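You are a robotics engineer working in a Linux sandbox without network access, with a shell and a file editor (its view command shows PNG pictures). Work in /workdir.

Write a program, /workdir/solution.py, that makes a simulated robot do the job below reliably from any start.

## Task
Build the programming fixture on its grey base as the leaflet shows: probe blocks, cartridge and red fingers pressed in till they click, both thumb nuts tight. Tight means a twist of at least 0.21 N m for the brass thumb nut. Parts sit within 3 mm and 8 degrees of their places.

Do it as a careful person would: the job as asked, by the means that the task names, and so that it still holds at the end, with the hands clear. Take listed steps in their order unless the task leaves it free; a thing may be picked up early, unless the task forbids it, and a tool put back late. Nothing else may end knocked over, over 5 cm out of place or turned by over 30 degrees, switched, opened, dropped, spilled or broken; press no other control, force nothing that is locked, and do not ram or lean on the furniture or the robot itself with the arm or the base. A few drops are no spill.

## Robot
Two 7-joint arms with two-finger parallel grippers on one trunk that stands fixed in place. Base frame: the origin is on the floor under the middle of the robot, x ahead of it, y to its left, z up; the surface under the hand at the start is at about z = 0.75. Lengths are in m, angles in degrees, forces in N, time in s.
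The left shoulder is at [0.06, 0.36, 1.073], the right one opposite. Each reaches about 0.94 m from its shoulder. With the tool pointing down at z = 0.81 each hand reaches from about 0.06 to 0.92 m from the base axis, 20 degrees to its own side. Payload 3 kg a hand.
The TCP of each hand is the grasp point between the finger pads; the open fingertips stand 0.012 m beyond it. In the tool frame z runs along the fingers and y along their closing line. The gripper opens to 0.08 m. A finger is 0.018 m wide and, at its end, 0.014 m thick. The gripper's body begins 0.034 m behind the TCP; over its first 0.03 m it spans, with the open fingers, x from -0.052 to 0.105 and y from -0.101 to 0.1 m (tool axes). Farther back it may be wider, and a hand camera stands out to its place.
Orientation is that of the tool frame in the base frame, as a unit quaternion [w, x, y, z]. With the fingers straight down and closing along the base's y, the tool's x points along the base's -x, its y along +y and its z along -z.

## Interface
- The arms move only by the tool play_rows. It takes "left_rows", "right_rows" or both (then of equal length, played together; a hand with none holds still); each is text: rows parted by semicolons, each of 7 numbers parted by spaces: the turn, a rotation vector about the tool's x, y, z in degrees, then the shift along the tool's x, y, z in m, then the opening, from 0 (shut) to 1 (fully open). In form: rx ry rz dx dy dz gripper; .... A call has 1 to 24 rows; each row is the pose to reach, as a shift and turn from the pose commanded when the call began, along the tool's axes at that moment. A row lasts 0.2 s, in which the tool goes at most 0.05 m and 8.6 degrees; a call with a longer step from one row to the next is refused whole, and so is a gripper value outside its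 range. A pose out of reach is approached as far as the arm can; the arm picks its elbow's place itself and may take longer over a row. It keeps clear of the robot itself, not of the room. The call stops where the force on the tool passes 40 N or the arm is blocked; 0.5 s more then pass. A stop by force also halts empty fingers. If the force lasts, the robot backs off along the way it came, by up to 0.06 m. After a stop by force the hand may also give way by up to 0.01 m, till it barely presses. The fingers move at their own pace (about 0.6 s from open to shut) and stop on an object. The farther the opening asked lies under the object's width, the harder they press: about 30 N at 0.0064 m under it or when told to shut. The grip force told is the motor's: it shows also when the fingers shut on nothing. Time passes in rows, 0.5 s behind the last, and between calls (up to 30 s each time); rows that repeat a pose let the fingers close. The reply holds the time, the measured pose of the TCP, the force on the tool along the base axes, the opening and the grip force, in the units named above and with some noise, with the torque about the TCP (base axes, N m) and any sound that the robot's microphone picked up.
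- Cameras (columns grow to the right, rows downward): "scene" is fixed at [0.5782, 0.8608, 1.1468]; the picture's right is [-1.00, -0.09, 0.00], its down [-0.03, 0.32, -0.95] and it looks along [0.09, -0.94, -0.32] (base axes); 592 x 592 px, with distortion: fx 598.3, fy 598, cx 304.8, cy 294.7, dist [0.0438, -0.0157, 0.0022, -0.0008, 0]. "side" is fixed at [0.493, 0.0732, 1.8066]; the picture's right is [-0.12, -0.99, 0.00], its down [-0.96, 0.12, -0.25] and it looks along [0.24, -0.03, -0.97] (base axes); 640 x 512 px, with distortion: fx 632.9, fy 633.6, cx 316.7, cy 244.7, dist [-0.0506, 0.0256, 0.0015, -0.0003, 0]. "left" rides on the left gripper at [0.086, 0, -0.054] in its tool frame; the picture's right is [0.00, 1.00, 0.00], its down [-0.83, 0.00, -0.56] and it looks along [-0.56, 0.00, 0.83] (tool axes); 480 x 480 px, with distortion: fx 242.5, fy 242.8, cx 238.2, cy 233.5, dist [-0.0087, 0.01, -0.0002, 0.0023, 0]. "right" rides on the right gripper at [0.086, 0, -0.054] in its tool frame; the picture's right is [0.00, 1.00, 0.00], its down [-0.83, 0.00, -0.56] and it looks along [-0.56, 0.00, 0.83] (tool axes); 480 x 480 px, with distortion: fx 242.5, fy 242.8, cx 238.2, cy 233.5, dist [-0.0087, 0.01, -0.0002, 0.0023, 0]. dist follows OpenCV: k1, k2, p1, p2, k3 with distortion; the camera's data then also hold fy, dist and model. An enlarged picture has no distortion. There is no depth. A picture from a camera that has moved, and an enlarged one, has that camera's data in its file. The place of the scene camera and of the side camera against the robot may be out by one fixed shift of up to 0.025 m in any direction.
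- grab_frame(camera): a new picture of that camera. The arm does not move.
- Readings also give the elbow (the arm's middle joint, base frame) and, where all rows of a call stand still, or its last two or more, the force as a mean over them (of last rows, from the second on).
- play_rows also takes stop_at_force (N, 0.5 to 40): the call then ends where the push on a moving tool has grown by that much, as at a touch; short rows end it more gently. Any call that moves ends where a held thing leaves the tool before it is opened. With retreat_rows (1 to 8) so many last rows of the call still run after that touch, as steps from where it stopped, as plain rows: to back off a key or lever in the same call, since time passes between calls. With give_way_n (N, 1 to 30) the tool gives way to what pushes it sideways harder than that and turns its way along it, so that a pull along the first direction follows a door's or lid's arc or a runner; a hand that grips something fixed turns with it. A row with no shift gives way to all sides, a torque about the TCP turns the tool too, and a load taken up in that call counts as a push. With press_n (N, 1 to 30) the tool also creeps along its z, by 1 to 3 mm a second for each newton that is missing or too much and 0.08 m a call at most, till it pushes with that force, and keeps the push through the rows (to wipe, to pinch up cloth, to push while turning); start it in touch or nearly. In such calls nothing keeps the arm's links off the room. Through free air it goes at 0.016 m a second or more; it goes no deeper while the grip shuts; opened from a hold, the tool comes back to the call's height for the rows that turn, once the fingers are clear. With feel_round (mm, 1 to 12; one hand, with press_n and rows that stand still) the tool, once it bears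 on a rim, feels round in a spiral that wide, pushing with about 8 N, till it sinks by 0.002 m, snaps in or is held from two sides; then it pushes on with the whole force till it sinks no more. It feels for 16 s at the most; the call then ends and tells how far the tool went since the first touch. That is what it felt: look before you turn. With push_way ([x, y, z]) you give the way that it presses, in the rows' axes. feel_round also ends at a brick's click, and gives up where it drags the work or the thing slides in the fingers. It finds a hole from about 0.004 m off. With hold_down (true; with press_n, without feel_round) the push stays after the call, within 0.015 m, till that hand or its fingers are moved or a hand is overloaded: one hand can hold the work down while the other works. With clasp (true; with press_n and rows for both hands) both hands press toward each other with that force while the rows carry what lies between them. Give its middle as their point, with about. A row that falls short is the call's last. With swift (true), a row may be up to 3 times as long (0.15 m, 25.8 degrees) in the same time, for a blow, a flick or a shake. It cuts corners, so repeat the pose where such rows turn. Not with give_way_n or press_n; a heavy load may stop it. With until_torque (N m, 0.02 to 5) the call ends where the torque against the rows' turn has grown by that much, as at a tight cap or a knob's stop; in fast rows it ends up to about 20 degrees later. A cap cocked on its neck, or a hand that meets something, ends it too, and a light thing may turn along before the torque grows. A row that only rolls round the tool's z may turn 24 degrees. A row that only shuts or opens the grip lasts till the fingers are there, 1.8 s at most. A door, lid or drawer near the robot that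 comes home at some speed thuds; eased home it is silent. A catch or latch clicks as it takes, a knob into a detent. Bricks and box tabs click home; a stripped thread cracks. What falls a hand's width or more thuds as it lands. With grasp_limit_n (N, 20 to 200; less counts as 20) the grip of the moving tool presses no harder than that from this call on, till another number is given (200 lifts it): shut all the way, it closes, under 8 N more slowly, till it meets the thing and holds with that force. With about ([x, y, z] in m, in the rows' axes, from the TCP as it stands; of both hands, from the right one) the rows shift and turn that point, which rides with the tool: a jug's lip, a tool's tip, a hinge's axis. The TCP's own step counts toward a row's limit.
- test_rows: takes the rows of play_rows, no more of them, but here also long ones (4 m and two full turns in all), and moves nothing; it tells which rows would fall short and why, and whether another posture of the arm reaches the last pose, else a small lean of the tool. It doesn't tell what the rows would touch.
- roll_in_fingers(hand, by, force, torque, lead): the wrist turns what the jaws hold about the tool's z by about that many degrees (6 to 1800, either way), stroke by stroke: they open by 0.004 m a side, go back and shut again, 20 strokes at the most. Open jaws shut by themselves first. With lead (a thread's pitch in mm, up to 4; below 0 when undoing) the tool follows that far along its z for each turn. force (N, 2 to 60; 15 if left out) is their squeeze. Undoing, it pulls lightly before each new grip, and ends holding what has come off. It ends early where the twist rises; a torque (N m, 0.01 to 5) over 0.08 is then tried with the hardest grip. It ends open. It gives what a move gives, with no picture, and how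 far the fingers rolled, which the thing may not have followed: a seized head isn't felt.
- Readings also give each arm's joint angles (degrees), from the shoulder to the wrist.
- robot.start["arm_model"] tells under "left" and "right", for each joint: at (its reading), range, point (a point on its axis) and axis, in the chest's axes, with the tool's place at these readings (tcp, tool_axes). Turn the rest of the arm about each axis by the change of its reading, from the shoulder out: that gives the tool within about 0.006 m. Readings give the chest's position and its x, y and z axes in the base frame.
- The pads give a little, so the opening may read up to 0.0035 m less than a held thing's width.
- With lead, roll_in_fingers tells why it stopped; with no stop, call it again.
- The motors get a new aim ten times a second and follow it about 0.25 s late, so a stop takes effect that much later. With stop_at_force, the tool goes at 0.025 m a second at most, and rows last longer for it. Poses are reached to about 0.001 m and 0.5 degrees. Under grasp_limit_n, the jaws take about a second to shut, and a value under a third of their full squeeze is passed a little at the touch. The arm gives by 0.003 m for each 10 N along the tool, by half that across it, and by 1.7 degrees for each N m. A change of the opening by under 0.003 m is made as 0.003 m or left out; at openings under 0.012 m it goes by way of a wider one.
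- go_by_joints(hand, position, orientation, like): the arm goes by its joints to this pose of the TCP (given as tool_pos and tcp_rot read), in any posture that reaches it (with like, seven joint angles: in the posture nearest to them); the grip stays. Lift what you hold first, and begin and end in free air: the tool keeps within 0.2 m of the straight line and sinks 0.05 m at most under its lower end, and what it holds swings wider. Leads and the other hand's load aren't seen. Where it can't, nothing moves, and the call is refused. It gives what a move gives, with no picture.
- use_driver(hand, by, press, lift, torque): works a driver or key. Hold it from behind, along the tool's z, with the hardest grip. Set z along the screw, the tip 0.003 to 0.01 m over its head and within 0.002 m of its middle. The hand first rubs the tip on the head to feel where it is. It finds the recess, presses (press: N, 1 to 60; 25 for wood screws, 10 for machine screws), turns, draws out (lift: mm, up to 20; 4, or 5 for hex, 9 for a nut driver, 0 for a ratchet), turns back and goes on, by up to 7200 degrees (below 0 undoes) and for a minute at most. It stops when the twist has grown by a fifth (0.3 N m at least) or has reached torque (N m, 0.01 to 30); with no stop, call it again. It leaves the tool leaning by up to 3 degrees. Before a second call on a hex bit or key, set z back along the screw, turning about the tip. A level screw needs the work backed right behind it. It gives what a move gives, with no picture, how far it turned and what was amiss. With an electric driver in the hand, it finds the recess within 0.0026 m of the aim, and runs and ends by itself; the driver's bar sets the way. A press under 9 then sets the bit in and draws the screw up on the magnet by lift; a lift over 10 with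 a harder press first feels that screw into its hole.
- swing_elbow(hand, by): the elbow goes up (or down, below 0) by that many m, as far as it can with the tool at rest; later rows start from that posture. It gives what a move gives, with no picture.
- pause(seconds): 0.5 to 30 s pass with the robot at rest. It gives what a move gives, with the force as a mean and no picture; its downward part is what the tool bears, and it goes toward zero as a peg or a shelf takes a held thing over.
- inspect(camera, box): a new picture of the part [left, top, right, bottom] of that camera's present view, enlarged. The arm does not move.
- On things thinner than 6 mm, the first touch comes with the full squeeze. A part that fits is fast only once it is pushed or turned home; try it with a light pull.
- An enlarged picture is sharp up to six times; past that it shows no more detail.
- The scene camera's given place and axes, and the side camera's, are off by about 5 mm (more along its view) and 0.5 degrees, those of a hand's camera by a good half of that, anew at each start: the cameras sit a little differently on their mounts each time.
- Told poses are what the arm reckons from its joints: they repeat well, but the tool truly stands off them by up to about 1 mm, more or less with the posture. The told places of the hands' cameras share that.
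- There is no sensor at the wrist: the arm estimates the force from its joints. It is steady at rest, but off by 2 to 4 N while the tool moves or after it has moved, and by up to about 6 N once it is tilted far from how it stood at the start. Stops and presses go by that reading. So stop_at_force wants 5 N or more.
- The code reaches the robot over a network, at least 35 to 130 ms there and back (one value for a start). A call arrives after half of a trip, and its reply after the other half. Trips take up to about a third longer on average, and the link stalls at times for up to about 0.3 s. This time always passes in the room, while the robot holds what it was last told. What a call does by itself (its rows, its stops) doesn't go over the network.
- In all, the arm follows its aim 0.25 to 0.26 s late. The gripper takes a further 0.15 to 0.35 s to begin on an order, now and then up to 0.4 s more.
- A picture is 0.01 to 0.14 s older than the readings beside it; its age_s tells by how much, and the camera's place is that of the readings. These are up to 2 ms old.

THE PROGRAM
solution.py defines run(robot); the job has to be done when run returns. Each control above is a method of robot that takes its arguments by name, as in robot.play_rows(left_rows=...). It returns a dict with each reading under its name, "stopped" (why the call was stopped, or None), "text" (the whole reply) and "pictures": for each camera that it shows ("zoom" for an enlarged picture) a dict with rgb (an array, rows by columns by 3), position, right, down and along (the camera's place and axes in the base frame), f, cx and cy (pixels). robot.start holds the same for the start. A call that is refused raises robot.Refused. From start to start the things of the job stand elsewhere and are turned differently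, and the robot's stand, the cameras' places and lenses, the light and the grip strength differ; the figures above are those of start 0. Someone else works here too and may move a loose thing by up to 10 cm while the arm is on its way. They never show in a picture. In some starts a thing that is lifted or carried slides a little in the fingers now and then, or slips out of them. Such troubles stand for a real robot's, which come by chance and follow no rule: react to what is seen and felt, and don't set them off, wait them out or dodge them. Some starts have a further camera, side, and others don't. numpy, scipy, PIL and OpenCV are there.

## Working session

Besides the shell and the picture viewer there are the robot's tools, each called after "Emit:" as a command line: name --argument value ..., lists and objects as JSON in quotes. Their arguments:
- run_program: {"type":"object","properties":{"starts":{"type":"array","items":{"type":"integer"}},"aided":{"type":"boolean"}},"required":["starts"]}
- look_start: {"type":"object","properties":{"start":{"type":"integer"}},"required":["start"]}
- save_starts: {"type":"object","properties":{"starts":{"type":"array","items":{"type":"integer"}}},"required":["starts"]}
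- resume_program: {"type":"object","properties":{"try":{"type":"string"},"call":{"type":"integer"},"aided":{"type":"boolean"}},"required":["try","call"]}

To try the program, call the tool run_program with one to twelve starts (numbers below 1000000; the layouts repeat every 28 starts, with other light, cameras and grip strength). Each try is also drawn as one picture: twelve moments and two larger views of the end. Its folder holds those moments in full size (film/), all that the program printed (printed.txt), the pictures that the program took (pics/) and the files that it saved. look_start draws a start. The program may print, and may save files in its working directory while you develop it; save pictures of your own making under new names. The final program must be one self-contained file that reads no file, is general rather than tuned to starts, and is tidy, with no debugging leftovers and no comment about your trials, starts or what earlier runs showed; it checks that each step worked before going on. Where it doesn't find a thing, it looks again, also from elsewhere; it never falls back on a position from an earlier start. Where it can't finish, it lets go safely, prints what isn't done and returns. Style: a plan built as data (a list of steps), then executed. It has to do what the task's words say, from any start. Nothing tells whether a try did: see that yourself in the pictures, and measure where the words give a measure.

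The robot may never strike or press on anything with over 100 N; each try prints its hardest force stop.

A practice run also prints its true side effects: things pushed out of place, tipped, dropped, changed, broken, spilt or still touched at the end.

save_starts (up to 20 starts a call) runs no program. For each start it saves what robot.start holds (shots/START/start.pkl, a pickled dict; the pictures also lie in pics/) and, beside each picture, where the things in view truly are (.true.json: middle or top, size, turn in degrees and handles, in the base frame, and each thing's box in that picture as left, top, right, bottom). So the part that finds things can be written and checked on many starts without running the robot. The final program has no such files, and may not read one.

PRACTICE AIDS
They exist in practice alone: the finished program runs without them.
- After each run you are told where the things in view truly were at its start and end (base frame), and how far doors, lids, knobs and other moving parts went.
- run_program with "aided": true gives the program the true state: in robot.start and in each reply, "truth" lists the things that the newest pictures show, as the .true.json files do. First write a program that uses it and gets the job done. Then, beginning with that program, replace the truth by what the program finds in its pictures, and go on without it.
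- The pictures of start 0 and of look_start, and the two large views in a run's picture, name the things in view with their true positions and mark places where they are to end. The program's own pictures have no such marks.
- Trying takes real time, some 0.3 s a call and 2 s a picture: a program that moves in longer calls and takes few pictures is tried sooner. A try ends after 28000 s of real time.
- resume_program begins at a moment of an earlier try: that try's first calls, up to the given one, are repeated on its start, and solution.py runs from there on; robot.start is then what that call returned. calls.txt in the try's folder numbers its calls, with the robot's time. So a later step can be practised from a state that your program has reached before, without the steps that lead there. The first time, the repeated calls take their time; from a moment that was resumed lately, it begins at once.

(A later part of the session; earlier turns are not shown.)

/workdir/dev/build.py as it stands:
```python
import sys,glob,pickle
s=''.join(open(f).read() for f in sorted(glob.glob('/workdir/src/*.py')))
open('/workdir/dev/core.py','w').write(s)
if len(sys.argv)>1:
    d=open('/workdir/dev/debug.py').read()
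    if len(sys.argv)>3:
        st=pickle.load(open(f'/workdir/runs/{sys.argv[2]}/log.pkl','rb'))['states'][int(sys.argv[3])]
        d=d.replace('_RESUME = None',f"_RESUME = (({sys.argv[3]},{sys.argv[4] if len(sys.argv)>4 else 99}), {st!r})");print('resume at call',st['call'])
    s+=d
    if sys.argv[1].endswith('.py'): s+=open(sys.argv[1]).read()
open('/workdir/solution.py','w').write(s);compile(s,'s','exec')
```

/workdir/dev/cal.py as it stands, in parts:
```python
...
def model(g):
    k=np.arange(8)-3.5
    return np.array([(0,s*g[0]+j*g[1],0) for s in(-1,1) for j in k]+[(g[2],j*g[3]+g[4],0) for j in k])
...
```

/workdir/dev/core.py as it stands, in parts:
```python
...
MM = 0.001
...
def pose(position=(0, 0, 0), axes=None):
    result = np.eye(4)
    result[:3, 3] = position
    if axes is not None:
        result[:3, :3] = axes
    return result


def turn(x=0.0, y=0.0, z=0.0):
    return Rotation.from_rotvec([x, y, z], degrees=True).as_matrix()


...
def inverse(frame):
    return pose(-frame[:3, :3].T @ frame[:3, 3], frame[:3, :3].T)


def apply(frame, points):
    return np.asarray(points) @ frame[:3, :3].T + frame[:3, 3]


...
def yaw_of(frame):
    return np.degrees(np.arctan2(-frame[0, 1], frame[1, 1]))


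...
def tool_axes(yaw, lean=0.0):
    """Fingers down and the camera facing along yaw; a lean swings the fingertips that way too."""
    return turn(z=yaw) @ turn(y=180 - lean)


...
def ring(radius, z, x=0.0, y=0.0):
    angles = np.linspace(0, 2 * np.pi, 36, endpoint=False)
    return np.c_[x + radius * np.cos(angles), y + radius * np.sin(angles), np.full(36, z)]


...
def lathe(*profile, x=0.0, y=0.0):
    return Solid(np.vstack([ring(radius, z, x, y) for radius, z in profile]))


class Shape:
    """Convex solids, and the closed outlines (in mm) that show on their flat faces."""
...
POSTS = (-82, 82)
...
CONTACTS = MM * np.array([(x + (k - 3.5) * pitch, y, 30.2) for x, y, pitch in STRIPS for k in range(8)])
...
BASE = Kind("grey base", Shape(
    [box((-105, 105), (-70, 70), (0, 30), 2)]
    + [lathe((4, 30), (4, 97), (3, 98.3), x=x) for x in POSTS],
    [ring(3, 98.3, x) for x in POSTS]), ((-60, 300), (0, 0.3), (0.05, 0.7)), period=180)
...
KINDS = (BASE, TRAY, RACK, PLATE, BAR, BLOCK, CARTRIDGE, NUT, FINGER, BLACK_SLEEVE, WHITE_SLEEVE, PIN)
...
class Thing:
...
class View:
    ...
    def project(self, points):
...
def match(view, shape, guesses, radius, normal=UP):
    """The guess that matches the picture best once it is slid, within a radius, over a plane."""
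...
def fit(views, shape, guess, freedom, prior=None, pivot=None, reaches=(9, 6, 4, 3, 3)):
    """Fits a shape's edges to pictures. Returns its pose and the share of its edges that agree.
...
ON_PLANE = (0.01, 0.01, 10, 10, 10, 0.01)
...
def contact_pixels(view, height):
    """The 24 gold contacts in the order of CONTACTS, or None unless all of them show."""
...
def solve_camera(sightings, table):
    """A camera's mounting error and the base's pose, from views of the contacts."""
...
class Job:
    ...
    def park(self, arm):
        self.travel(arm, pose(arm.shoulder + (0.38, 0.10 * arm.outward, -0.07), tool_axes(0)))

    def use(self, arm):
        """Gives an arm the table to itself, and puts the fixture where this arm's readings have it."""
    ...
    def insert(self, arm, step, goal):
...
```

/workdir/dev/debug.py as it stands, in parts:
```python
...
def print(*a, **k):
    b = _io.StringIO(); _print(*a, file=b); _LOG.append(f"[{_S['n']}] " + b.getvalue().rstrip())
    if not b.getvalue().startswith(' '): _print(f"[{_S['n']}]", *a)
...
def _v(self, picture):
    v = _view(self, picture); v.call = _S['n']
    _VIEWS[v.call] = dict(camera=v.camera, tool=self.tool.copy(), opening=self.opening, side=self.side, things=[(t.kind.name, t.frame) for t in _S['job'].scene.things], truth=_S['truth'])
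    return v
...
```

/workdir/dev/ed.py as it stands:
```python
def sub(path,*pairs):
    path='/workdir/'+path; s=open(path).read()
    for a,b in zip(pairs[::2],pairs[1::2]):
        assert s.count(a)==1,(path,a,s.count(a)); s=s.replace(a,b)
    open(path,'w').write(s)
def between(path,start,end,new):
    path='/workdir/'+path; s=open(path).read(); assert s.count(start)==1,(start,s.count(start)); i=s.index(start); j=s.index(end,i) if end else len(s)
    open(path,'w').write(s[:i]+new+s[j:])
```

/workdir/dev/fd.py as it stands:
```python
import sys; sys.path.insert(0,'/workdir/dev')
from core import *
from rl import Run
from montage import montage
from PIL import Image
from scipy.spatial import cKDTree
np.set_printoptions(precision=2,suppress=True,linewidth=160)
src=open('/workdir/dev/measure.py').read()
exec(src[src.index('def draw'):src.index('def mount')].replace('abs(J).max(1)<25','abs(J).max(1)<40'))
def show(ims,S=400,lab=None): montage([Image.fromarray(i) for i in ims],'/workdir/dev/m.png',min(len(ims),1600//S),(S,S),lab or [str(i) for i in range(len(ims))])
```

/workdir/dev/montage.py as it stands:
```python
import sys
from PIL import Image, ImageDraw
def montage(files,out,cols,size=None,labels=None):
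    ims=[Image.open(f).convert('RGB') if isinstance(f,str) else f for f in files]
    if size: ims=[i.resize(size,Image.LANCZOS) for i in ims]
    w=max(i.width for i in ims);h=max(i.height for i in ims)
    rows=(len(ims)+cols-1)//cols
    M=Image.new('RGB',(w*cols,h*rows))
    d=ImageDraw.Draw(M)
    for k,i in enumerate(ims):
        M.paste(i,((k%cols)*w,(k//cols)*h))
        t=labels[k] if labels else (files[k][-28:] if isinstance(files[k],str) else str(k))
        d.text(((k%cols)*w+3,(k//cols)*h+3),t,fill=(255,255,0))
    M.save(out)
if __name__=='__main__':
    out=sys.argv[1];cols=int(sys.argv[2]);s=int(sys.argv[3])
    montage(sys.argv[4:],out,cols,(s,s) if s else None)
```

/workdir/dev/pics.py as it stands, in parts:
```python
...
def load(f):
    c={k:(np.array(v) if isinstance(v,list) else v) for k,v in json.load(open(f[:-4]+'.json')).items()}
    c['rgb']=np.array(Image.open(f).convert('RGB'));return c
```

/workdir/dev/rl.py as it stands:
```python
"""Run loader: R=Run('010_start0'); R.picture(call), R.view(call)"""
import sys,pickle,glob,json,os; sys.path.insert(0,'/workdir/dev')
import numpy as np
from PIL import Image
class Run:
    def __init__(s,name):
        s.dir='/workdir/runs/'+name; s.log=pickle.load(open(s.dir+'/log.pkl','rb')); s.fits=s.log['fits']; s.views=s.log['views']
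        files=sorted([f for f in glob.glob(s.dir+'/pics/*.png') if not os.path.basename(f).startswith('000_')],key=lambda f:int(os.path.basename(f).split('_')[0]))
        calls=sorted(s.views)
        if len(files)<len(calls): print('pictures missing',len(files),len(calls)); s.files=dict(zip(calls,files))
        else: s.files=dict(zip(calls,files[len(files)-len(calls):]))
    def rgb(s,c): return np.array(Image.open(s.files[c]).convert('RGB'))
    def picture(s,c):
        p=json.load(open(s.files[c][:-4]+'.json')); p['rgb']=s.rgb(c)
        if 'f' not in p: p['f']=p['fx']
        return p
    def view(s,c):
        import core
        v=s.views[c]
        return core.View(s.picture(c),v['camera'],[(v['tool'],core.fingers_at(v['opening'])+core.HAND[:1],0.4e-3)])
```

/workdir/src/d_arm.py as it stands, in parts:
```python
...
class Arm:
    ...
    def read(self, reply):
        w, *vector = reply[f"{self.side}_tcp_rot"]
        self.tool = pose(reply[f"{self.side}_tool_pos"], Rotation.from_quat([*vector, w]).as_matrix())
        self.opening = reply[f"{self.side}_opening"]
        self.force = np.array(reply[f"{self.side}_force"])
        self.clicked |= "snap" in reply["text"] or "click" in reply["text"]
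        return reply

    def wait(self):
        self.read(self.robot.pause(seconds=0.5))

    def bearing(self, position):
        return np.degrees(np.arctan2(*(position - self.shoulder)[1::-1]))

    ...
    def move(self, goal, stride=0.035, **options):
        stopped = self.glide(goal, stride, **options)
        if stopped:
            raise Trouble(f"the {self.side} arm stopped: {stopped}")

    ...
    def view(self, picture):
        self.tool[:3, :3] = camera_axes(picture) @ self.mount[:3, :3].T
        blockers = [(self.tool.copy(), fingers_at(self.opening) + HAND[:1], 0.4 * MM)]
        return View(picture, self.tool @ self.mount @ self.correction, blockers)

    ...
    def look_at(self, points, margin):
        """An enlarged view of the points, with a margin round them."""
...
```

```bash
cd /workdir; cat > dev/cal3.py <<'E'
import sys,pickle,os; sys.path.insert(0,'/workdir/dev')
from fd import *
TIP=Shape([lathe((3.9,-25),(3.9,-1.3),(3,0))],[ring(3,0)])
def data(run,side):
    R=Run(run);calls=[c for c in R.views if (5<c<=41 if side=='right' else 42<c<=79)]
    S=[]
    for c in calls[:8]:
        v=R.view(c);S.append((v,contact_pixels(v,0.7802)))
    cor,base,sc=solve_camera(S,0.75);S=[(v.camera,v.centre,v.focal,CONTACTS,px) for v,px in S];qs=[]
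    for c,x in zip(calls[8:],(-82,-82,82,82)):
        v=R.view(c);p=np.array([(x,0,98.3)])*MM;T,q=fit([v],TIP,match(v,TIP,[base@pose(p[0])],3*MM),ON_PLANE);qs.append(q)
        S.append((v.camera@inverse(cor),v.centre,v.focal,p,v.project(T[None,:3,3])))
    # parts just after the grasp, in the camera frame
    H=[]
    for f in R.fits:
        w=R.views[f['call']]
        if f['who']=='check_load' and w['side']==side and f['q']>0.9 and f['freedom'][1]>1 and f['name'] not in('nest plate','pressure bar'):
            k=next(k for k in KINDS if k.name==f['name']);H.append(apply(inverse(w['camera'])@f['T'],(0,0,(k.fingertips+5)*MM)))
    mount=inverse(R.views[calls[0]]['tool'])@S[0][0]
    return S,np.array(H),mount,cor,base,qs
def solve(S,base0,st=0.3,sr=0.03,sp=0.25,tip=True,tilt=0.1,far=1):
    S=S if tip else S[:8];n=len(S)
    def un(x): return pose(x[:3]*MM,turn(*x[3:6])),base0@pose(x[6:9]*MM,turn(*x[9:12]))
    def res(x):
        c,b=un(x);N=x[15:].reshape(n,6);o=[x[:6]/(4,4,4,.3,.3,.3),x[9:11]/1e-3,x[12:15]/tilt,(N/((st,)*3+(sr,)*3)).ravel()]
        for (cam,ce,f,P,px),e in zip(S,N):
            tcp=cam@inverse(MOUNT);tcp=pose(tcp[:3,3]+e[:3]*MM*(far if len(P)>1 else 1),turn(*(e[3:]+x[12:15]))@tcp[:3,:3])
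            l=apply(inverse(tcp@MOUNT@c)@b,P);o.append((ce+f*l[:,:2]/l[:,2:]-px).ravel()/(sp if len(P)>1 else 1))
        return np.concatenate(o)
    r=least_squares(res,np.zeros(15+6*n));return *un(r.x),r
if __name__=='__main__':
    f='/tmp/cal3.pkl'
    if not os.path.exists(f): pickle.dump({(s,side):data(f'012_start{s}',side) for s in range(6) for side in('right','left')},open(f,'wb'))
    for k,(S,H,MOUNT,cor,base,qs) in pickle.load(open(f,'rb')).items():
        y=lambda c:np.median(apply(MOUNT@c,H)[:,1])*1e3
        tcp=lambda c:apply(MOUNT@c@inverse(cor)@inverse(MOUNT),(0,0,0.01))*1e3-(0,0,10)
        o=f'{k} q{min(qs):.2f} y {y(cor):.2f}'
        for kw in (dict(tip=False),dict(),dict(st=0.2,far=2.5)):
            c,b,r=solve(S,base,**kw);o+=f' | y {y(c):.2f} d{tcp(c)[::2]} {b[:3,3]*1e3-(770,40,750)} {yaw_of(b)+90:.2f}'
        print(o,r.x[12:15])
E
python3 dev/cal3.py
```

```text
(0, 'right') q0.92 y -0.19 | y -0.07 d[-0.02  0.43] [0.31 0.25 1.01] 0.02 | y -0.05 d[-0.02  0.17] [0.21 0.21 1.23] 0.04 | y -0.03 d[-0.01 -0.08] [0.1  0.18 1.46] 0.04 [0.03 0.16 0.01]
(0, 'left') q0.84 y -0.13 | y -0.00 d[ 0.14 -0.03] [-0.28  0.33  1.04] 0.02 | y -0.03 d[0.09 0.17] [-0.17  0.25  0.85] -0.02 | y -0.07 d[0.01 0.28] [-0.07  0.18  0.73] -0.04 [ 0.05  0.13 -0.01]
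(1, 'right') q0.85 y -0.09 | y -0.05 d[ 0.04 -0.04] [-0.05  0.15  0.51] -0.00 | y -0.03 d[ 0.02 -0.26] [-0.13  0.15  0.69] 0.05 | y 0.01 d[-0.01 -0.48] [-0.2   0.14  0.88] 0.06 [ 0.03 -0.07  0.02]
(1, 'left') q0.70 y -0.45 | y -0.02 d[ 0.12 -0.27] [-0.02  0.14 -0.06] -0.01 | y -0.02 d[ 0.11 -0.51] [-0.11  0.18  0.13] -0.00 | y -0.03 d[ 0.1  -0.48] [-0.13  0.18  0.06] 0.00 [ 0.04 -0.08  0.01]
(2, 'right') q0.91 y 0.41 | y 0.06 d[-0.18 -0.23] [-0.05 -0.14 -0.55] 0.00 | y 0.07 d[-0.19 -0.19] [ 0.02 -0.16 -0.59] -0.05 | y 0.04 d[-0.22 -0.23] [ 0.07 -0.19 -0.55] -0.05 [-0.02 -0.13 -0.02]
(2, 'left') q0.90 y -1.24 | y -0.27 d[-0.03 -0.64] [ 0.03 -1.06  0.54] -0.20 | y -0.41 d[ 0.03 -0.47] [ 0.07 -0.95  0.36] 0.05 | y -0.61 d[ 0.08 -0.28] [ 0.   -1.03  0.17] 0.09 [ 0.2  -0.01  0.16]
(3, 'right') q0.71 y 0.14 | y 0.05 d[-0.04 -0.03] [-0.37  0.07 -0.42] 0.01 | y -0.01 d[-0.03  0.03] [-0.35  0.09 -0.48] 0.04 | y -0.10 d[-0.01  0.16] [-0.29  0.06 -0.6 ] 0.04 [ 0.05 -0.07  0.02]
(3, 'left') q0.84 y 0.18 | y -0.03 d[ 0.06 -0.82] [-0.37 -0.29  0.74] -0.11 | y -0.06 d[ 0.08 -0.64] [-0.29 -0.27  0.58] 0.02 | y -0.10 d[ 0.1  -1.18] [-0.45 -0.24  1.14] 0.07 [0.04 0.   0.05]
(4, 'right') q0.96 y 0.58 | y 0.05 d[-0.43 -0.66] [-0.68  0.58  0.58] 0.00 | y 0.16 d[-0.4  -1.13] [-0.84  0.34  0.94] -0.13 | y 0.23 d[-0.36 -0.79] [-0.81  0.26  0.5 ] -0.12 [ 0.   -0.16 -0.07]
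(4, 'left') q0.91 y 0.00 | y -0.02 d[-0.04 -0.17] [-0.23 -0.    1.65] -0.04 | y -0.00 d[-0.01  0.04] [-0.17 -0.02  1.48] -0.02 | y 0.01 d[0.02 0.42] [-0.09 -0.06  1.12] -0.02 [ 0.03 -0.03  0.  ]
(5, 'right') q0.89 y 0.22 | y 0.11 d[-0.14  0.15] [-0.57  1.11 -0.49] 0.15 | y 0.16 d[-0.11  0.21] [-0.5   0.98 -0.56] -0.07 | y 0.18 d[-0.08  0.39] [-0.45  0.93 -0.76] -0.10 [ 0.08  0.03 -0.13]
(5, 'left') q0.88 y 0.01 | y -0.06 d[ 0.27 -0.29] [-0.07  0.08 -0.22] 0.01 | y -0.04 d[ 0.22 -0.56] [-0.13  0.11 -0.  ] 0.02 | y 0.01 d[ 0.16 -0.97] [-0.19  0.17  0.36] 0.03 [0.07 0.01 0.01]
```

```bash
cd /workdir; cat > /tmp/t.py <<'E'
import sys; sys.path.insert(0,'/workdir/dev')
import cal3
from cal3 import *
for k,(S,H,MOUNT,cor,base,qs) in pickle.load(open('/tmp/cal3.pkl','rb')).items():
    if k not in ((0,'right'),(2,'left'),(4,'right'),(5,'right')): continue
    cal3.MOUNT=MOUNT;R=Run(f'012_start{k[0]}');calls=[c for c in R.views if (5<c<=41 if k[1]=='right' else 42<c<=79)]
    D=np.array([np.array(R.picture(c)['position'])-s[0][:3,3] for c,s in zip(calls,S)])
    print(k)
    for a in (0,1):
        c,b,r=solve([(pose(a*d)@s[0],*s[1:]) for s,d in zip(S,D)],base,st=1,sr=0.02)
        N=r.x[15:].reshape(-1,6);print(a,'y %.2f'%(np.median(apply(MOUNT@c,H)[:,1])*1e3),b[:3,3]*1e3-(770,40,750),'nuis',N.std(0),r.x[12:15],r.x[:6])
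        if a==0:
            for j in range(2): print('    N',N[:,j],'\n    D',D[:,j]*1e3)
E
python3 /tmp/t.py
```

```text
(0, 'right')
0 y -0.05 [0.22 0.22 1.13] nuis [0.11 0.08 0.05 0.   0.   0.  ] [0.03 0.17 0.  ] [-1.05  2.31  1.36 -0.1   0.09  0.07]
    N [-0.11  0.17 -0.02 -0.3   0.01  0.06  0.08 -0.06  0.04  0.09 -0.02  0.06] 
    D [0.78 1.23 0.91 0.51 0.97 1.24 0.78 0.83 0.86 1.   0.85 0.56]
    N [ 0.11  0.01 -0.04  0.01  0.01  0.12 -0.12 -0.17  0.01 -0.04  0.08  0.04] 
    D [0.67 0.81 0.56 0.64 0.69 0.79 0.49 0.38 0.79 0.7  0.62 0.66]
1 y -0.05 [1.23 0.9  1.1 ] nuis [0.12 0.09 0.13 0.   0.   0.  ] [ 0.03  0.16 -0.  ] [-1.05  2.08  1.66 -0.1   0.09  0.08]
(2, 'left')
0 y -0.45 [-0.48 -0.89  2.06] nuis [0.41 0.34 0.42 0.01 0.   0.01] [0.14 0.02 0.04] [ 0.87 -0.76  3.74 -0.17  0.27  0.05]
    N [-0.12 -0.23  0.12  0.38 -0.29  0.21  0.77 -0.46  0.24  0.39 -0.81 -0.19] 
    D [ 0.    0.08  0.06  0.15 -0.14  0.09  0.19 -0.16  0.28 -0.06 -0.06  0.04]
    N [-0.19  0.11  0.22  0.04 -0.39 -0.04  0.8  -0.15 -0.02  0.3  -0.08 -0.59] 
    D [ 0.08  0.24 -0.14  0.16  0.21  0.09  0.1  -0.19 -0.1   0.18  0.05 -0.04]
1 y -0.39 [-0.47 -0.81  2.19] nuis [0.36 0.33 0.49 0.01 0.   0.01] [0.14 0.02 0.03] [ 0.94 -0.65  3.59 -0.17  0.27  0.05]
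(4, 'right')
0 y 0.16 [-0.79  0.45  0.62] nuis [0.15 0.36 0.27 0.   0.   0.01] [ 0.04 -0.16 -0.02] [ 1.45  3.26  1.73 -0.13  0.07 -0.05]
    N [-0.04  0.22 -0.03 -0.11 -0.01 -0.03  0.14 -0.17 -0.   -0.3   0.18  0.15] 
    D [1.07 1.33 1.06 0.77 1.12 0.92 0.92 1.13 1.36 1.36 0.95 0.75]
    N [-0.04 -0.16 -0.15 -0.03  0.24 -0.03 -0.75 -0.18  0.81  0.4  -0.12  0.  ] 
    D [0.33 0.43 0.41 0.41 0.07 0.69 0.11 0.39 0.47 0.38 0.34 0.59]
1 y 0.05 [0.53 0.88 0.15] nuis [0.21 0.32 0.22 0.   0.   0.01] [ 0.04 -0.16 -0.02] [ 1.37  2.77  2.33 -0.13  0.07 -0.04]
(5, 'right')
0 y 0.18 [-0.76  0.98  0.16] nuis [0.29 0.24 0.15 0.   0.   0.01] [ 0.13  0.06 -0.03] [-0.   -0.59  1.43  0.25 -0.21  0.16]
    N [-0.01 -0.02  0.22  0.17 -0.09 -0.21  0.51 -0.24 -0.24 -0.57  0.36  0.13] 
    D [ 0.5  -0.12  0.26  0.09  0.14 -0.02 -0.02  0.39  0.23  0.08  0.14  0.22]
    N [ 0.11 -0.05 -0.11  0.18 -0.05 -0.1  -0.59  0.11  0.43  0.18 -0.12  0.01] 
    D [0.84 0.98 0.7  0.66 0.74 0.52 1.05 0.86 0.99 0.77 0.58 0.68]
1 y -0.03 [-0.48  1.66  0.33] nuis [0.33 0.3  0.22 0.   0.   0.01] [ 0.13  0.06 -0.03] [-0.21 -0.54  1.45  0.25 -0.21  0.16]
```

```bash
cd /workdir; cat > /tmp/t.py <<'E'
import sys; sys.path.insert(0,'/workdir/dev')
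import cal3
from cal3 import *
for k,(S,H,MOUNT,cor,base,qs) in pickle.load(open('/tmp/cal3.pkl','rb')).items():
    cal3.MOUNT=MOUNT
    c,b,r=solve(S,base,st=0.3,sr=0.03,tilt=1,sp=0.15)
    N=r.x[15:].reshape(-1,6);print(k,'y %.2f'%(np.median(apply(MOUNT@c,H)[:,1])*1e3),b[:3,3]*1e3-(770,40,750),'%.2f'%(yaw_of(b)+90),'nuis',N.std(0)[:3],'E',r.x[12:15],'rot',r.x[3:6],'px %.2f'%(r.fun[11+72:-8].std()*.15))
    if k in ((2,'left'),(4,'right'),(5,'right')): print(N.T[:3])
E
python3 /tmp/t.py
```

```text
(0, 'right') y -0.05 [0.19 0.22 1.21] 0.05 nuis [0.1  0.08 0.05] E [ 0.06  0.19 -0.06] rot [-0.11  0.14 -0.  ] px 0.05
(0, 'left') y -0.02 [-0.19  0.28  0.83] -0.01 nuis [0.12 0.07 0.06] E [ 0.09  0.13 -0.05] rot [-0.23 -0.03 -0.31] px 0.07
(1, 'right') y -0.03 [-0.13  0.17  0.68] 0.07 nuis [0.1  0.08 0.05] E [ 0.03 -0.08  0.08] rot [ 0.01  0.07 -0.01] px 0.05
(1, 'left') y -0.02 [-0.09  0.19  0.13] 0.02 nuis [0.09 0.07 0.1 ] E [ 0.06 -0.09 -0.03] rot [-0.08 -0.1  -0.34] px 0.06
(2, 'right') y 0.06 [ 0.02 -0.18 -0.56] -0.07 nuis [0.11 0.09 0.07] E [-0.03 -0.14 -0.02] rot [-0.15  0.18  0.04] px 0.05
(2, 'left') y -0.38 [ 0.1  -0.82  0.48] 0.30 nuis [0.19 0.24 0.39] E [0.14 0.02 0.62] rot [-0.18  0.24  0.08] px 0.06
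[[-0.12 -0.22  0.09  0.31 -0.33  0.22  0.16 -0.22  0.08 -0.15  0.09  0.09]
 [-0.26  0.1   0.21  0.06 -0.3  -0.13  0.45 -0.1   0.13  0.15  0.11 -0.43]
 [ 0.8   0.29 -0.14 -0.36 -0.78 -0.16  0.33  0.12  0.18 -0.29 -0.12  0.15]]
(3, 'right') y -0.01 [-0.34  0.11 -0.5 ] 0.07 nuis [0.08 0.08 0.11] E [ 0.05 -0.08  0.08] rot [-0.12 -0.25 -0.07] px 0.06
(3, 'left') y -0.05 [-0.29 -0.24  0.63] 0.07 nuis [0.11 0.07 0.12] E [0.02 0.01 0.17] rot [0.09 0.04 0.1 ] px 0.07
(4, 'right') y 0.16 [-0.81  0.3   1.06] -0.25 nuis [0.11 0.28 0.26] E [ 0.05 -0.16 -0.33] rot [-0.12  0.11 -0.08] px 0.05
[[-0.1   0.22 -0.04 -0.11 -0.   -0.05  0.06 -0.2   0.12  0.14 -0.08  0.03]
 [ 0.06 -0.13 -0.13 -0.04  0.22 -0.05 -0.46 -0.26  0.68  0.29 -0.09 -0.09]
 [ 0.35  0.06 -0.34 -0.39 -0.21 -0.04  0.21 -0.23  0.25  0.42 -0.16  0.07]]
(4, 'left') y -0.01 [-0.18 -0.02  1.51] -0.03 nuis [0.07 0.08 0.1 ] E [ 0.03 -0.03 -0.02] rot [ 0.2  -0.08  0.12] px 0.06
(5, 'right') y 0.15 [-0.47  0.93 -0.45] -0.23 nuis [0.11 0.14 0.12] E [ 0.2   0.09 -0.63] rot [ 0.26 -0.09 -0.01] px 0.07
[[ 0.01 -0.04  0.19  0.12 -0.14 -0.2   0.12 -0.08 -0.02  0.1  -0.06  0.01]
 [ 0.16 -0.09 -0.1   0.18 -0.08 -0.07 -0.24 -0.01  0.29  0.07 -0.03 -0.08]
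 [ 0.17 -0.07  0.11 -0.16 -0.23  0.09 -0.03  0.05 -0.    0.13 -0.07  0.02]]
(5, 'left') y -0.04 [-0.13  0.13 -0.01] 0.03 nuis [0.08 0.11 0.1 ] E [ 0.09  0.01 -0.03] rot [ 0.07 -0.04 -0.03] px 0.07
```

```bash
cd /workdir
python3 -c "
import pickle;d=pickle.load(open('shots/0/start.pkl','rb'));print(d['arm_model']['left'])"
python3 - <<'E'
import sys; sys.path.insert(0,'/workdir/dev')
from ed import *
sub('src/d_arm.py','''        self.opening = reply[''','''        self.joints = np.array(reply[f"{self.side}_joint angles"])
        self.opening = reply[''')
sub('dev/debug.py','opening=self.opening,','opening=self.opening, joints=self.joints,')
E
cat > dev/x_cal.py <<'E'

def _run(robot):
    job = Job(robot); _S['job'] = job
    for arm in job.arms.values(): job.park(arm)
    frame = pose((0.77, 0.04, 0.75), turn(z=-90)); contacts = apply(frame, CONTACTS); c = contacts.mean(0)
    job.scene.things.append(Thing(BASE, frame))
    for arm in job.arms.values():
        job.use(arm)
        def go(p, side, roll, lean, distance):
            axes = tool_axes(arm.bearing(p) - side * arm.outward, lean)
            arm.move(pose(p - distance * axes[:, 2], axes @ turn(z=-roll * arm.outward))); arm.wait()
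        for st in ((0, 70, 18, 0.13), (0, 20, 18, 0.13), (0, -30, 18, 0.13), (0, -80, 18, 0.13), (0, -130, 18, 0.13), (0, -50, 14, 0.2), (0, 0, 33, 0.17), (0, 0, 12, 0.11),
                   (60, 0, 30, 0.14), (60, -70, 30, 0.16), (-60, 0, 30, 0.14), (-60, -90, 30, 0.16), (0, -90, 45, 0.2), (0, -120, 30, 0.12), (0, -30, 12, 0.11)):
            go(c, *st); arm.look_at(contacts, 0.012)
        for by in (-0.08, -0.08, 0.2):
            arm.read(robot.swing_elbow(hand=arm.side, by=by)); arm.wait(); arm.look_at(contacts, 0.012)
        for x in POSTS:
            tip = apply(frame, (x * MM, 0, BASE.shape.size[2]))
            for roll, lean in ((35, 14), (-55, 14), (0, 8), (-100, 8)):
                go(tip, 0, roll, lean, 0.02); arm.look_at(tip, 0.01)
    _pk.dump(robot.start['arm_model'], open('arm.pkl', 'wb'))
E
python3 dev/build.py dev/x_cal.py
```

```text
{'at': [6.27, -7.94, 4.48, 128.92, 0.72, 58.98, 10.35], 'range': [[-164.0, 164.0], [-99.0, 99.0], [-164.0, 164.0], [6.0, 174.0], [-164.0, 164.0], [-33.0, 179.0], [-209.0, 119.0]], 'point': [[0.06, 0.36, 0.0], [0.06, 0.36, 0.0], [0.0166, 0.3648, 0.313], [0.0969, 0.3495, 0.3243], [0.4623, 0.2818, 0.1972], [0.4623, 0.2818, 0.1972], [0.5489, 0.266, 0.0902]], 'axis': [[0.0, 0.0, -1.0], [0.1091, 0.994, 0.0], [0.1372, -0.0151, -0.9904], [0.1856, 0.9826, 0.0108], [-0.8432, 0.1537, 0.5152], [0.1793, 0.9838, 0.0], [-0.0001, 0.0, 1.0]], 'slides': [False, False, False, False, False, False, False], 'tcp': [0.5489, 0.266, -0.0098], 'tool_axes': [[-1.0, -0.0003, -0.0001], [-0.0003, 1.0, 0.0], [0.0001, 0.0, -1.0]]}
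```

Emit:
run_program --starts '[2,4,5]' --aided true

```text
start 2: the program ran to its end; ended at 214 s after 162 calls; force stops 0; side effects: none; picture: runs/013_start2/film.png
truly, at the start (base frame, m): cream nest plate middle [0.627, 0.378, 0.769], turned -97.0 degrees; orange pressure bar middle [0.731, 0.365, 0.77], turned -97.0 degrees; short white sleeve middle [0.83, 0.432, 0.761], turned -97.0 degrees; long black sleeve middle [0.824, 0.38, 0.766], turned -97.0 degrees; short white sleeve middle [0.818, 0.329, 0.761], turned -97.0 degrees; long black sleeve middle [0.811, 0.277, 0.766], turned -97.0 degrees; steel locating pin middle [0.803, -0.187, 0.782], turned -73.0 degrees; steel locating pin middle [0.815, -0.225, 0.782], turned -73.0 degrees; steel locating pin middle [0.826, -0.264, 0.782], turned -73.0 degrees; steel locating pin middle [0.838, -0.302, 0.782], turned -73.0 degrees; brown probe block middle [0.657, -0.114, 0.762], turned -48.0 degrees; red pressure finger middle [0.849, -0.34, 0.773], turned -73.0 degrees; brass thumb nut middle [0.578, -0.13, 0.757], turned -56.0 degrees; brown probe block middle [0.719, -0.214, 0.762], turned -100.0 degrees; red pressure finger middle [0.86, -0.379, 0.773], turned -73.0 degrees; brass thumb nut middle [0.569, -0.186, 0.757], turned -117.0 degrees
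truly, at the end (base frame, m): cream nest plate middle [0.627, 0.378, 0.769], turned -97.0 degrees; orange pressure bar middle [0.731, 0.365, 0.77], turned -97.0 degrees; short white sleeve middle [0.83, 0.432, 0.761], turned -97.0 degrees; long black sleeve middle [0.824, 0.38, 0.766], turned -97.0 degrees; short white sleeve middle [0.818, 0.329, 0.761], turned -97.0 degrees; long black sleeve middle [0.811, 0.277, 0.766], turned -97.0 degrees; steel locating pin middle [0.803, -0.187, 0.782], turned -73.0 degrees; steel locating pin middle [0.815, -0.225, 0.782], turned -73.0 degrees; steel locating pin middle [0.826, -0.264, 0.782], turned -73.0 degrees; steel locating pin middle [0.838, -0.302, 0.782], turned -73.0 degrees; brown probe block middle [0.657, -0.114, 0.762], turned -48.0 degrees; red pressure finger middle [0.849, -0.34, 0.773], turned -73.0 degrees; brass thumb nut middle [0.578, -0.13, 0.757], turned -56.0 degrees; brown probe block middle [0.719, -0.214, 0.762], turned -100.0 degrees; red pressure finger middle [0.86, -0.379, 0.773], turned -73.0 degrees; brass thumb nut middle [0.569, -0.186, 0.757], turned -117.0 degrees
real 110

start 4: the program ran to its end; ended at 208 s after 162 calls; force stops 0; side effects: none; picture: runs/013_start4/film.png
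truly, at the start (base frame, m): cream nest plate middle [0.648, 0.328, 0.769], turned -103.0 degrees; orange pressure bar middle [0.751, 0.305, 0.77], turned -103.0 degrees; short white sleeve middle [0.855, 0.362, 0.761], turned -103.0 degrees; long black sleeve middle [0.844, 0.311, 0.766], turned -103.0 degrees; short white sleeve middle [0.833, 0.261, 0.761], turned -103.0 degrees; long black sleeve middle [0.822, 0.21, 0.766], turned -103.0 degrees; steel locating pin middle [0.866, -0.187, 0.782], turned -98.0 degrees; steel locating pin middle [0.861, -0.226, 0.782], turned -98.0 degrees; steel locating pin middle [0.856, -0.266, 0.782], turned -98.0 degrees; steel locating pin middle [0.85, -0.306, 0.782], turned -98.0 degrees; brown probe block middle [0.635, -0.079, 0.762], turned -51.0 degrees; red pressure finger middle [0.845, -0.345, 0.773], turned -98.0 degrees; brass thumb nut middle [0.563, -0.066, 0.757], turned -70.0 degrees; brown probe block middle [0.766, -0.235, 0.762], turned -130.0 degrees; red pressure finger middle [0.84, -0.385, 0.773], turned -98.0 degrees; brass thumb nut middle [0.658, -0.145, 0.757], turned -119.0 degrees
truly, at the end (base frame, m): cream nest plate middle [0.648, 0.328, 0.769], turned -103.0 degrees; orange pressure bar middle [0.751, 0.305, 0.77], turned -103.0 degrees; short white sleeve middle [0.855, 0.362, 0.761], turned -103.0 degrees; long black sleeve middle [0.844, 0.311, 0.766], turned -103.0 degrees; short white sleeve middle [0.833, 0.261, 0.761], turned -103.0 degrees; long black sleeve middle [0.822, 0.21, 0.766], turned -103.0 degrees; steel locating pin middle [0.866, -0.187, 0.782], turned -98.0 degrees; steel locating pin middle [0.861, -0.226, 0.782], turned -98.0 degrees; steel locating pin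 middle [0.856, -0.266, 0.782], turned -98.0 degrees; steel locating pin middle [0.85, -0.306, 0.782], turned -98.0 degrees; brown probe block middle [0.635, -0.079, 0.762], turned -51.0 degrees; red pressure finger middle [0.845, -0.345, 0.773], turned -98.0 degrees; brass thumb nut middle [0.563, -0.066, 0.757], turned -70.0 degrees; brown probe block middle [0.766, -0.235, 0.762], turned -130.0 degrees; red pressure finger middle [0.84, -0.385, 0.773], turned -98.0 degrees; brass thumb nut middle [0.658, -0.145, 0.757], turned -119.0 degrees
real 112

start 5: the program ran to its end; ended at 206 s after 162 calls; force stops 0; side effects: none; picture: runs/013_start5/film.png
truly, at the start (base frame, m): cream nest plate middle [0.636, 0.364, 0.769], turned -100.0 degrees; orange pressure bar middle [0.739, 0.347, 0.77], turned -100.0 degrees; short white sleeve middle [0.841, 0.408, 0.761], turned -100.0 degrees; long black sleeve middle [0.832, 0.357, 0.766], turned -100.0 degrees; short white sleeve middle [0.824, 0.306, 0.761], turned -100.0 degrees; long black sleeve middle [0.815, 0.254, 0.766], turned -100.0 degrees; steel locating pin middle [0.873, -0.185, 0.782], turned -102.0 degrees; steel locating pin middle [0.865, -0.224, 0.782], turned -102.0 degrees; steel locating pin middle [0.856, -0.263, 0.782], turned -102.0 degrees; steel locating pin middle [0.848, -0.302, 0.782], turned -102.0 degrees; brown probe block middle [0.733, -0.144, 0.762], turned -85.0 degrees; red pressure finger middle [0.84, -0.341, 0.773], turned -102.0 degrees; brass thumb nut middle [0.552, -0.173, 0.757], turned -91.0 degrees; brown probe block middle [0.641, -0.196, 0.762], turned -101.0 degrees; red pressure finger middle [0.831, -0.38, 0.773], turned -102.0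 degrees; brass thumb nut middle [0.672, -0.252, 0.757], turned -112.0 degrees
truly, at the end (base frame, m): cream nest plate middle [0.636, 0.364, 0.769], turned -100.0 degrees; orange pressure bar middle [0.739, 0.347, 0.77], turned -100.0 degrees; short white sleeve middle [0.841, 0.408, 0.761], turned -100.0 degrees; long black sleeve middle [0.832, 0.357, 0.766], turned -100.0 degrees; short white sleeve middle [0.824, 0.306, 0.761], turned -100.0 degrees; long black sleeve middle [0.815, 0.254, 0.766], turned -100.0 degrees; steel locating pin middle [0.873, -0.185, 0.782], turned -102.0 degrees; steel locating pin middle [0.865, -0.224, 0.782], turned -102.0 degrees; steel locating pin middle [0.856, -0.263, 0.782], turned -102.0 degrees; steel locating pin middle [0.848, -0.302, 0.782], turned -102.0 degrees; brown probe block middle [0.733, -0.144, 0.762], turned -85.0 degrees; red pressure finger middle [0.84, -0.341, 0.773], turned -102.0 degrees; brass thumb nut middle [0.552, -0.173, 0.757], turned -91.0 degrees; brown probe block middle [0.641, -0.196, 0.762], turned -101.0 degrees; red pressure finger middle [0.831, -0.38, 0.773], turned -102.0 degrees; brass thumb nut middle [0.672, -0.252, 0.757], turned -112.0 degrees
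real 108
```

```bash
cd /workdir; cat > dev/cal4.py <<'E'
import sys,pickle,os; sys.path.insert(0,'/workdir/dev')
from fd import *
TIP=Shape([lathe((3.9,-25),(3.9,-1.3),(3,0))],[ring(3,0)])
MOUNT=pose((0.0862, 0, -0.054), turn(y=-34.23) @ turn(z=90))
def screws(model,q):
    T=pose((0,0,1.073));out=[]
    for a,p,d in zip(model['axis'],model['point'],np.array(q)-model['at']):
        a=np.array(a);out.append((T[:3,:3]@a,apply(T,p)))
        T=T@pose(p,turn(*a*d))@pose(-np.array(p))
    return np.array(out)
def data(run,side):
    R=Run(run);calls=[c for c in R.views if R.views[c]['side']==side];model=pickle.load(open(R.dir+'/arm.pkl','rb'))[side]
    S=[(R.view(c),contact_pixels(R.view(c),0.7802)) for c in calls[:18]]
    cor,base,sc=solve_camera([s for s in S[:8] if s[1] is not None],0.75);S=[[v.camera,v.centre,v.focal,CONTACTS,px] for v,px in S]
    for c,x in zip(calls[18:],[-82]*4+[82]*4):
        v=R.view(c);v.camera=v.camera@cor;p=np.array([(x,0,98.3)])*MM;T,q=fit([v],TIP,match(v,TIP,[base@pose(p[0])],3*MM),ON_PLANE)
        S.append([v.camera@inverse(cor),v.centre,v.focal,p,v.project(T[None,:3,3]) if q>.6 else None])
    for s,c in zip(S,calls): s+=[screws(model,R.views[c]['joints']),R.views[c]['joints'],np.array(R.picture(c)['position'])-s[0][:3,3]]
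    return S,base
def solve(S,base0,st=0.15,sr=0.02,sp=0.15,sq=0.4,a=0):
    S=[s for s in S if s[4] is not None];n=len(S)
    def un(x): return pose(x[:3]*MM,turn(*x[3:6])),base0@pose(x[6:9]*MM,turn(z=x[9]))
    def res(x):
        c,b=un(x);N=x[17:].reshape(n,6);o=[x[:6]/(4,4,4,.3,.3,.3),x[10:17]/sq,(N/((st,)*3+(sr,)*3)).ravel()]
        for (cam,ce,f,P,px,J,q,D),e in zip(S,N):
            tcp=cam@inverse(MOUNT);w=J[:,0]*x[10:17,None];dp=np.cross(np.radians(w),tcp[:3,3]-J[:,1]).sum(0)
            tcp=pose(tcp[:3,3]+dp+a*D+e[:3]*MM,turn(*(e[3:]+w.sum(0)))@tcp[:3,:3])
            l=apply(inverse(tcp@MOUNT@c)@b,P);o.append((ce+f*l[:,:2]/l[:,2:]-px).ravel()/(sp if len(P)>1 else 1.5))
        o.append(dp/MM)
        return np.concatenate(o)
    r=least_squares(res,np.zeros(17+6*n),max_nfev=5,method='trf',x_scale=30);return *un(r.x),r
if __name__=='__main__':
    f='/tmp/cal4.pkl'
    if not os.path.exists(f): pickle.dump({(s,side):data(f'013_start{s}',side) for s in (2,4,5) for side in('right','left')},open(f,'wb'))
    for k,(S,base) in pickle.load(open(f,'rb')).items():
        print(k,'missing',[i for i,s in enumerate(S) if s[4] is None])
        for kw in (dict(sq=1e-3),dict(),dict(a=1)):
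            c,b,r=solve(S,base,**kw);N=r.x[17:].reshape(-1,6)
            print('  ',int(r.cost),'nuis',N.std(0)[:3],'dq',r.x[10:17],'cam',r.x[:6],b[:3,3]*1e3-(770,40,750),'%.2f'%(yaw_of(b)+90))
E
python3 dev/cal4.py
```

```text
(2, 'right') missing [8]
   182 nuis [0.09 0.08 0.11] dq [ 0. -0. -0. -0. -0. -0. -0.] cam [ 3.22  0.38 -0.88 -0.2   0.23 -0.14] [-0.18 -0.27 -0.12] 0.11
   92 nuis [0.08 0.08 0.1 ] dq [ 0.02 -0.09 -0.01  0.02 -0.07 -0.02 -0.04] cam [ 3.36  0.29 -0.59 -0.16  0.17  0.03] [ 0.25 -0.08  0.65] 0.03
   96 nuis [0.11 0.08 0.11] dq [ 0.03 -0.09 -0.03  0.01 -0.07 -0.02 -0.04] cam [ 3.48  0.17 -0.36 -0.16  0.16  0.05] [ 0.5  -0.81  0.65] 0.02
(2, 'left') missing [8]
   1741 nuis [0.64 0.6  1.15] dq [ 0.   -0.   -0.01 -0.    0.    0.   -0.  ] cam [ 0.54 -1.83  5.52 -0.07  0.35 -0.01] [ 0.24 -0.81  0.25] -0.12
   111 nuis [0.1  0.11 0.09] dq [ 0.27  0.1  -0.39 -0.18  0.14  0.08  0.14] cam [ 1.24 -1.08  3.91 -0.16  0.29  0.08] [0.5  0.38 0.82] 0.01
   116 nuis [0.12 0.11 0.11] dq [ 0.27  0.09 -0.39 -0.17  0.14  0.09  0.15] cam [ 1.37 -1.13  4.13 -0.16  0.27  0.09] [0.71 0.34 0.67] -0.00
(4, 'right') missing []
   1938 nuis [0.39 0.44 0.35] dq [ 0. -0. -0. -0.  0. -0. -0.] cam [ 1.63  2.92  2.1  -0.15  0.04 -0.18] [-0.65  0.28  0.22] 0.13
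   1394 nuis [0.25 0.2  0.25] dq [ 0.11 -0.   -0.16 -0.01  0.13 -0.26 -0.16] cam [ 1.49  2.33  2.86 -0.04  0.03 -0.11] [ 0.21  1.   -0.6 ] 0.18
   1384 nuis [0.28 0.14 0.24] dq [ 0.12 -0.   -0.16 -0.02  0.12 -0.26 -0.16] cam [ 1.52  2.24  2.96 -0.04  0.03 -0.11] [ 1.31  1.48 -0.37] 0.19
(4, 'left') missing [8]
   126 nuis [0.09 0.12 0.09] dq [ 0. -0. -0. -0. -0. -0. -0.] cam [-0.09 -3.36 -2.73  0.17 -0.12  0.18] [ 0.06 -0.15  0.37] -0.08
   121 nuis [0.08 0.11 0.09] dq [ 0.01 -0.02 -0.01 -0.    0.    0.01 -0.13] cam [-0.28 -3.34 -2.75  0.18 -0.05  0.06] [ 0.15 -0.14  0.65] -0.07
   118 nuis [0.1  0.07 0.09] dq [ 0.01 -0.02 -0.02 -0.   -0.   -0.01 -0.11] cam [-0.17 -3.34 -2.68  0.18 -0.06  0.07] [0.22 0.25 0.5 ] -0.07
(5, 'right') missing []
   1769 nuis [0.36 0.31 0.43] dq [ 0. -0. -0. -0.  0. -0.  0.] cam [ 0.35 -1.18  2.17  0.28 -0.31  0.28] [-0.29  0.88 -0.78] 0.08
   1428 nuis [0.27 0.19 0.24] dq [ 0.05  0.05 -0.09 -0.1   0.25 -0.08  0.08] cam [-0.29 -1.06  2.24  0.33 -0.15 -0.02] [ 0.22  1.22 -0.72] 0.17
   1456 nuis [0.31 0.22 0.23] dq [ 0.05  0.03 -0.09 -0.09  0.25 -0.06  0.08] cam [-0.46 -1.17  2.4   0.32 -0.15 -0.02] [ 0.44  1.92 -0.6 ] 0.17
(5, 'left') missing [8]
   121 nuis [0.12 0.09 0.09] dq [ 0. -0. -0. -0. -0.  0. -0.] cam [ 0.24  1.47  0.9   0.1  -0.11  0.06] [-0.18  0.03  0.21] -0.03
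   106 nuis [0.1  0.11 0.11] dq [ 0.03  0.04 -0.03 -0.02 -0.04 -0.01 -0.02] cam [ 0.17  1.47  0.86  0.1  -0.08 -0.01] [-0.12  0.08 -0.14] -0.01
   109 nuis [0.11 0.11 0.12] dq [ 0.04  0.05 -0.04 -0.03 -0.05 -0.01 -0.03] cam [ 0.03  1.47  0.82  0.1  -0.08 -0.01] [-0.3   0.24 -0.11] -0.02
```

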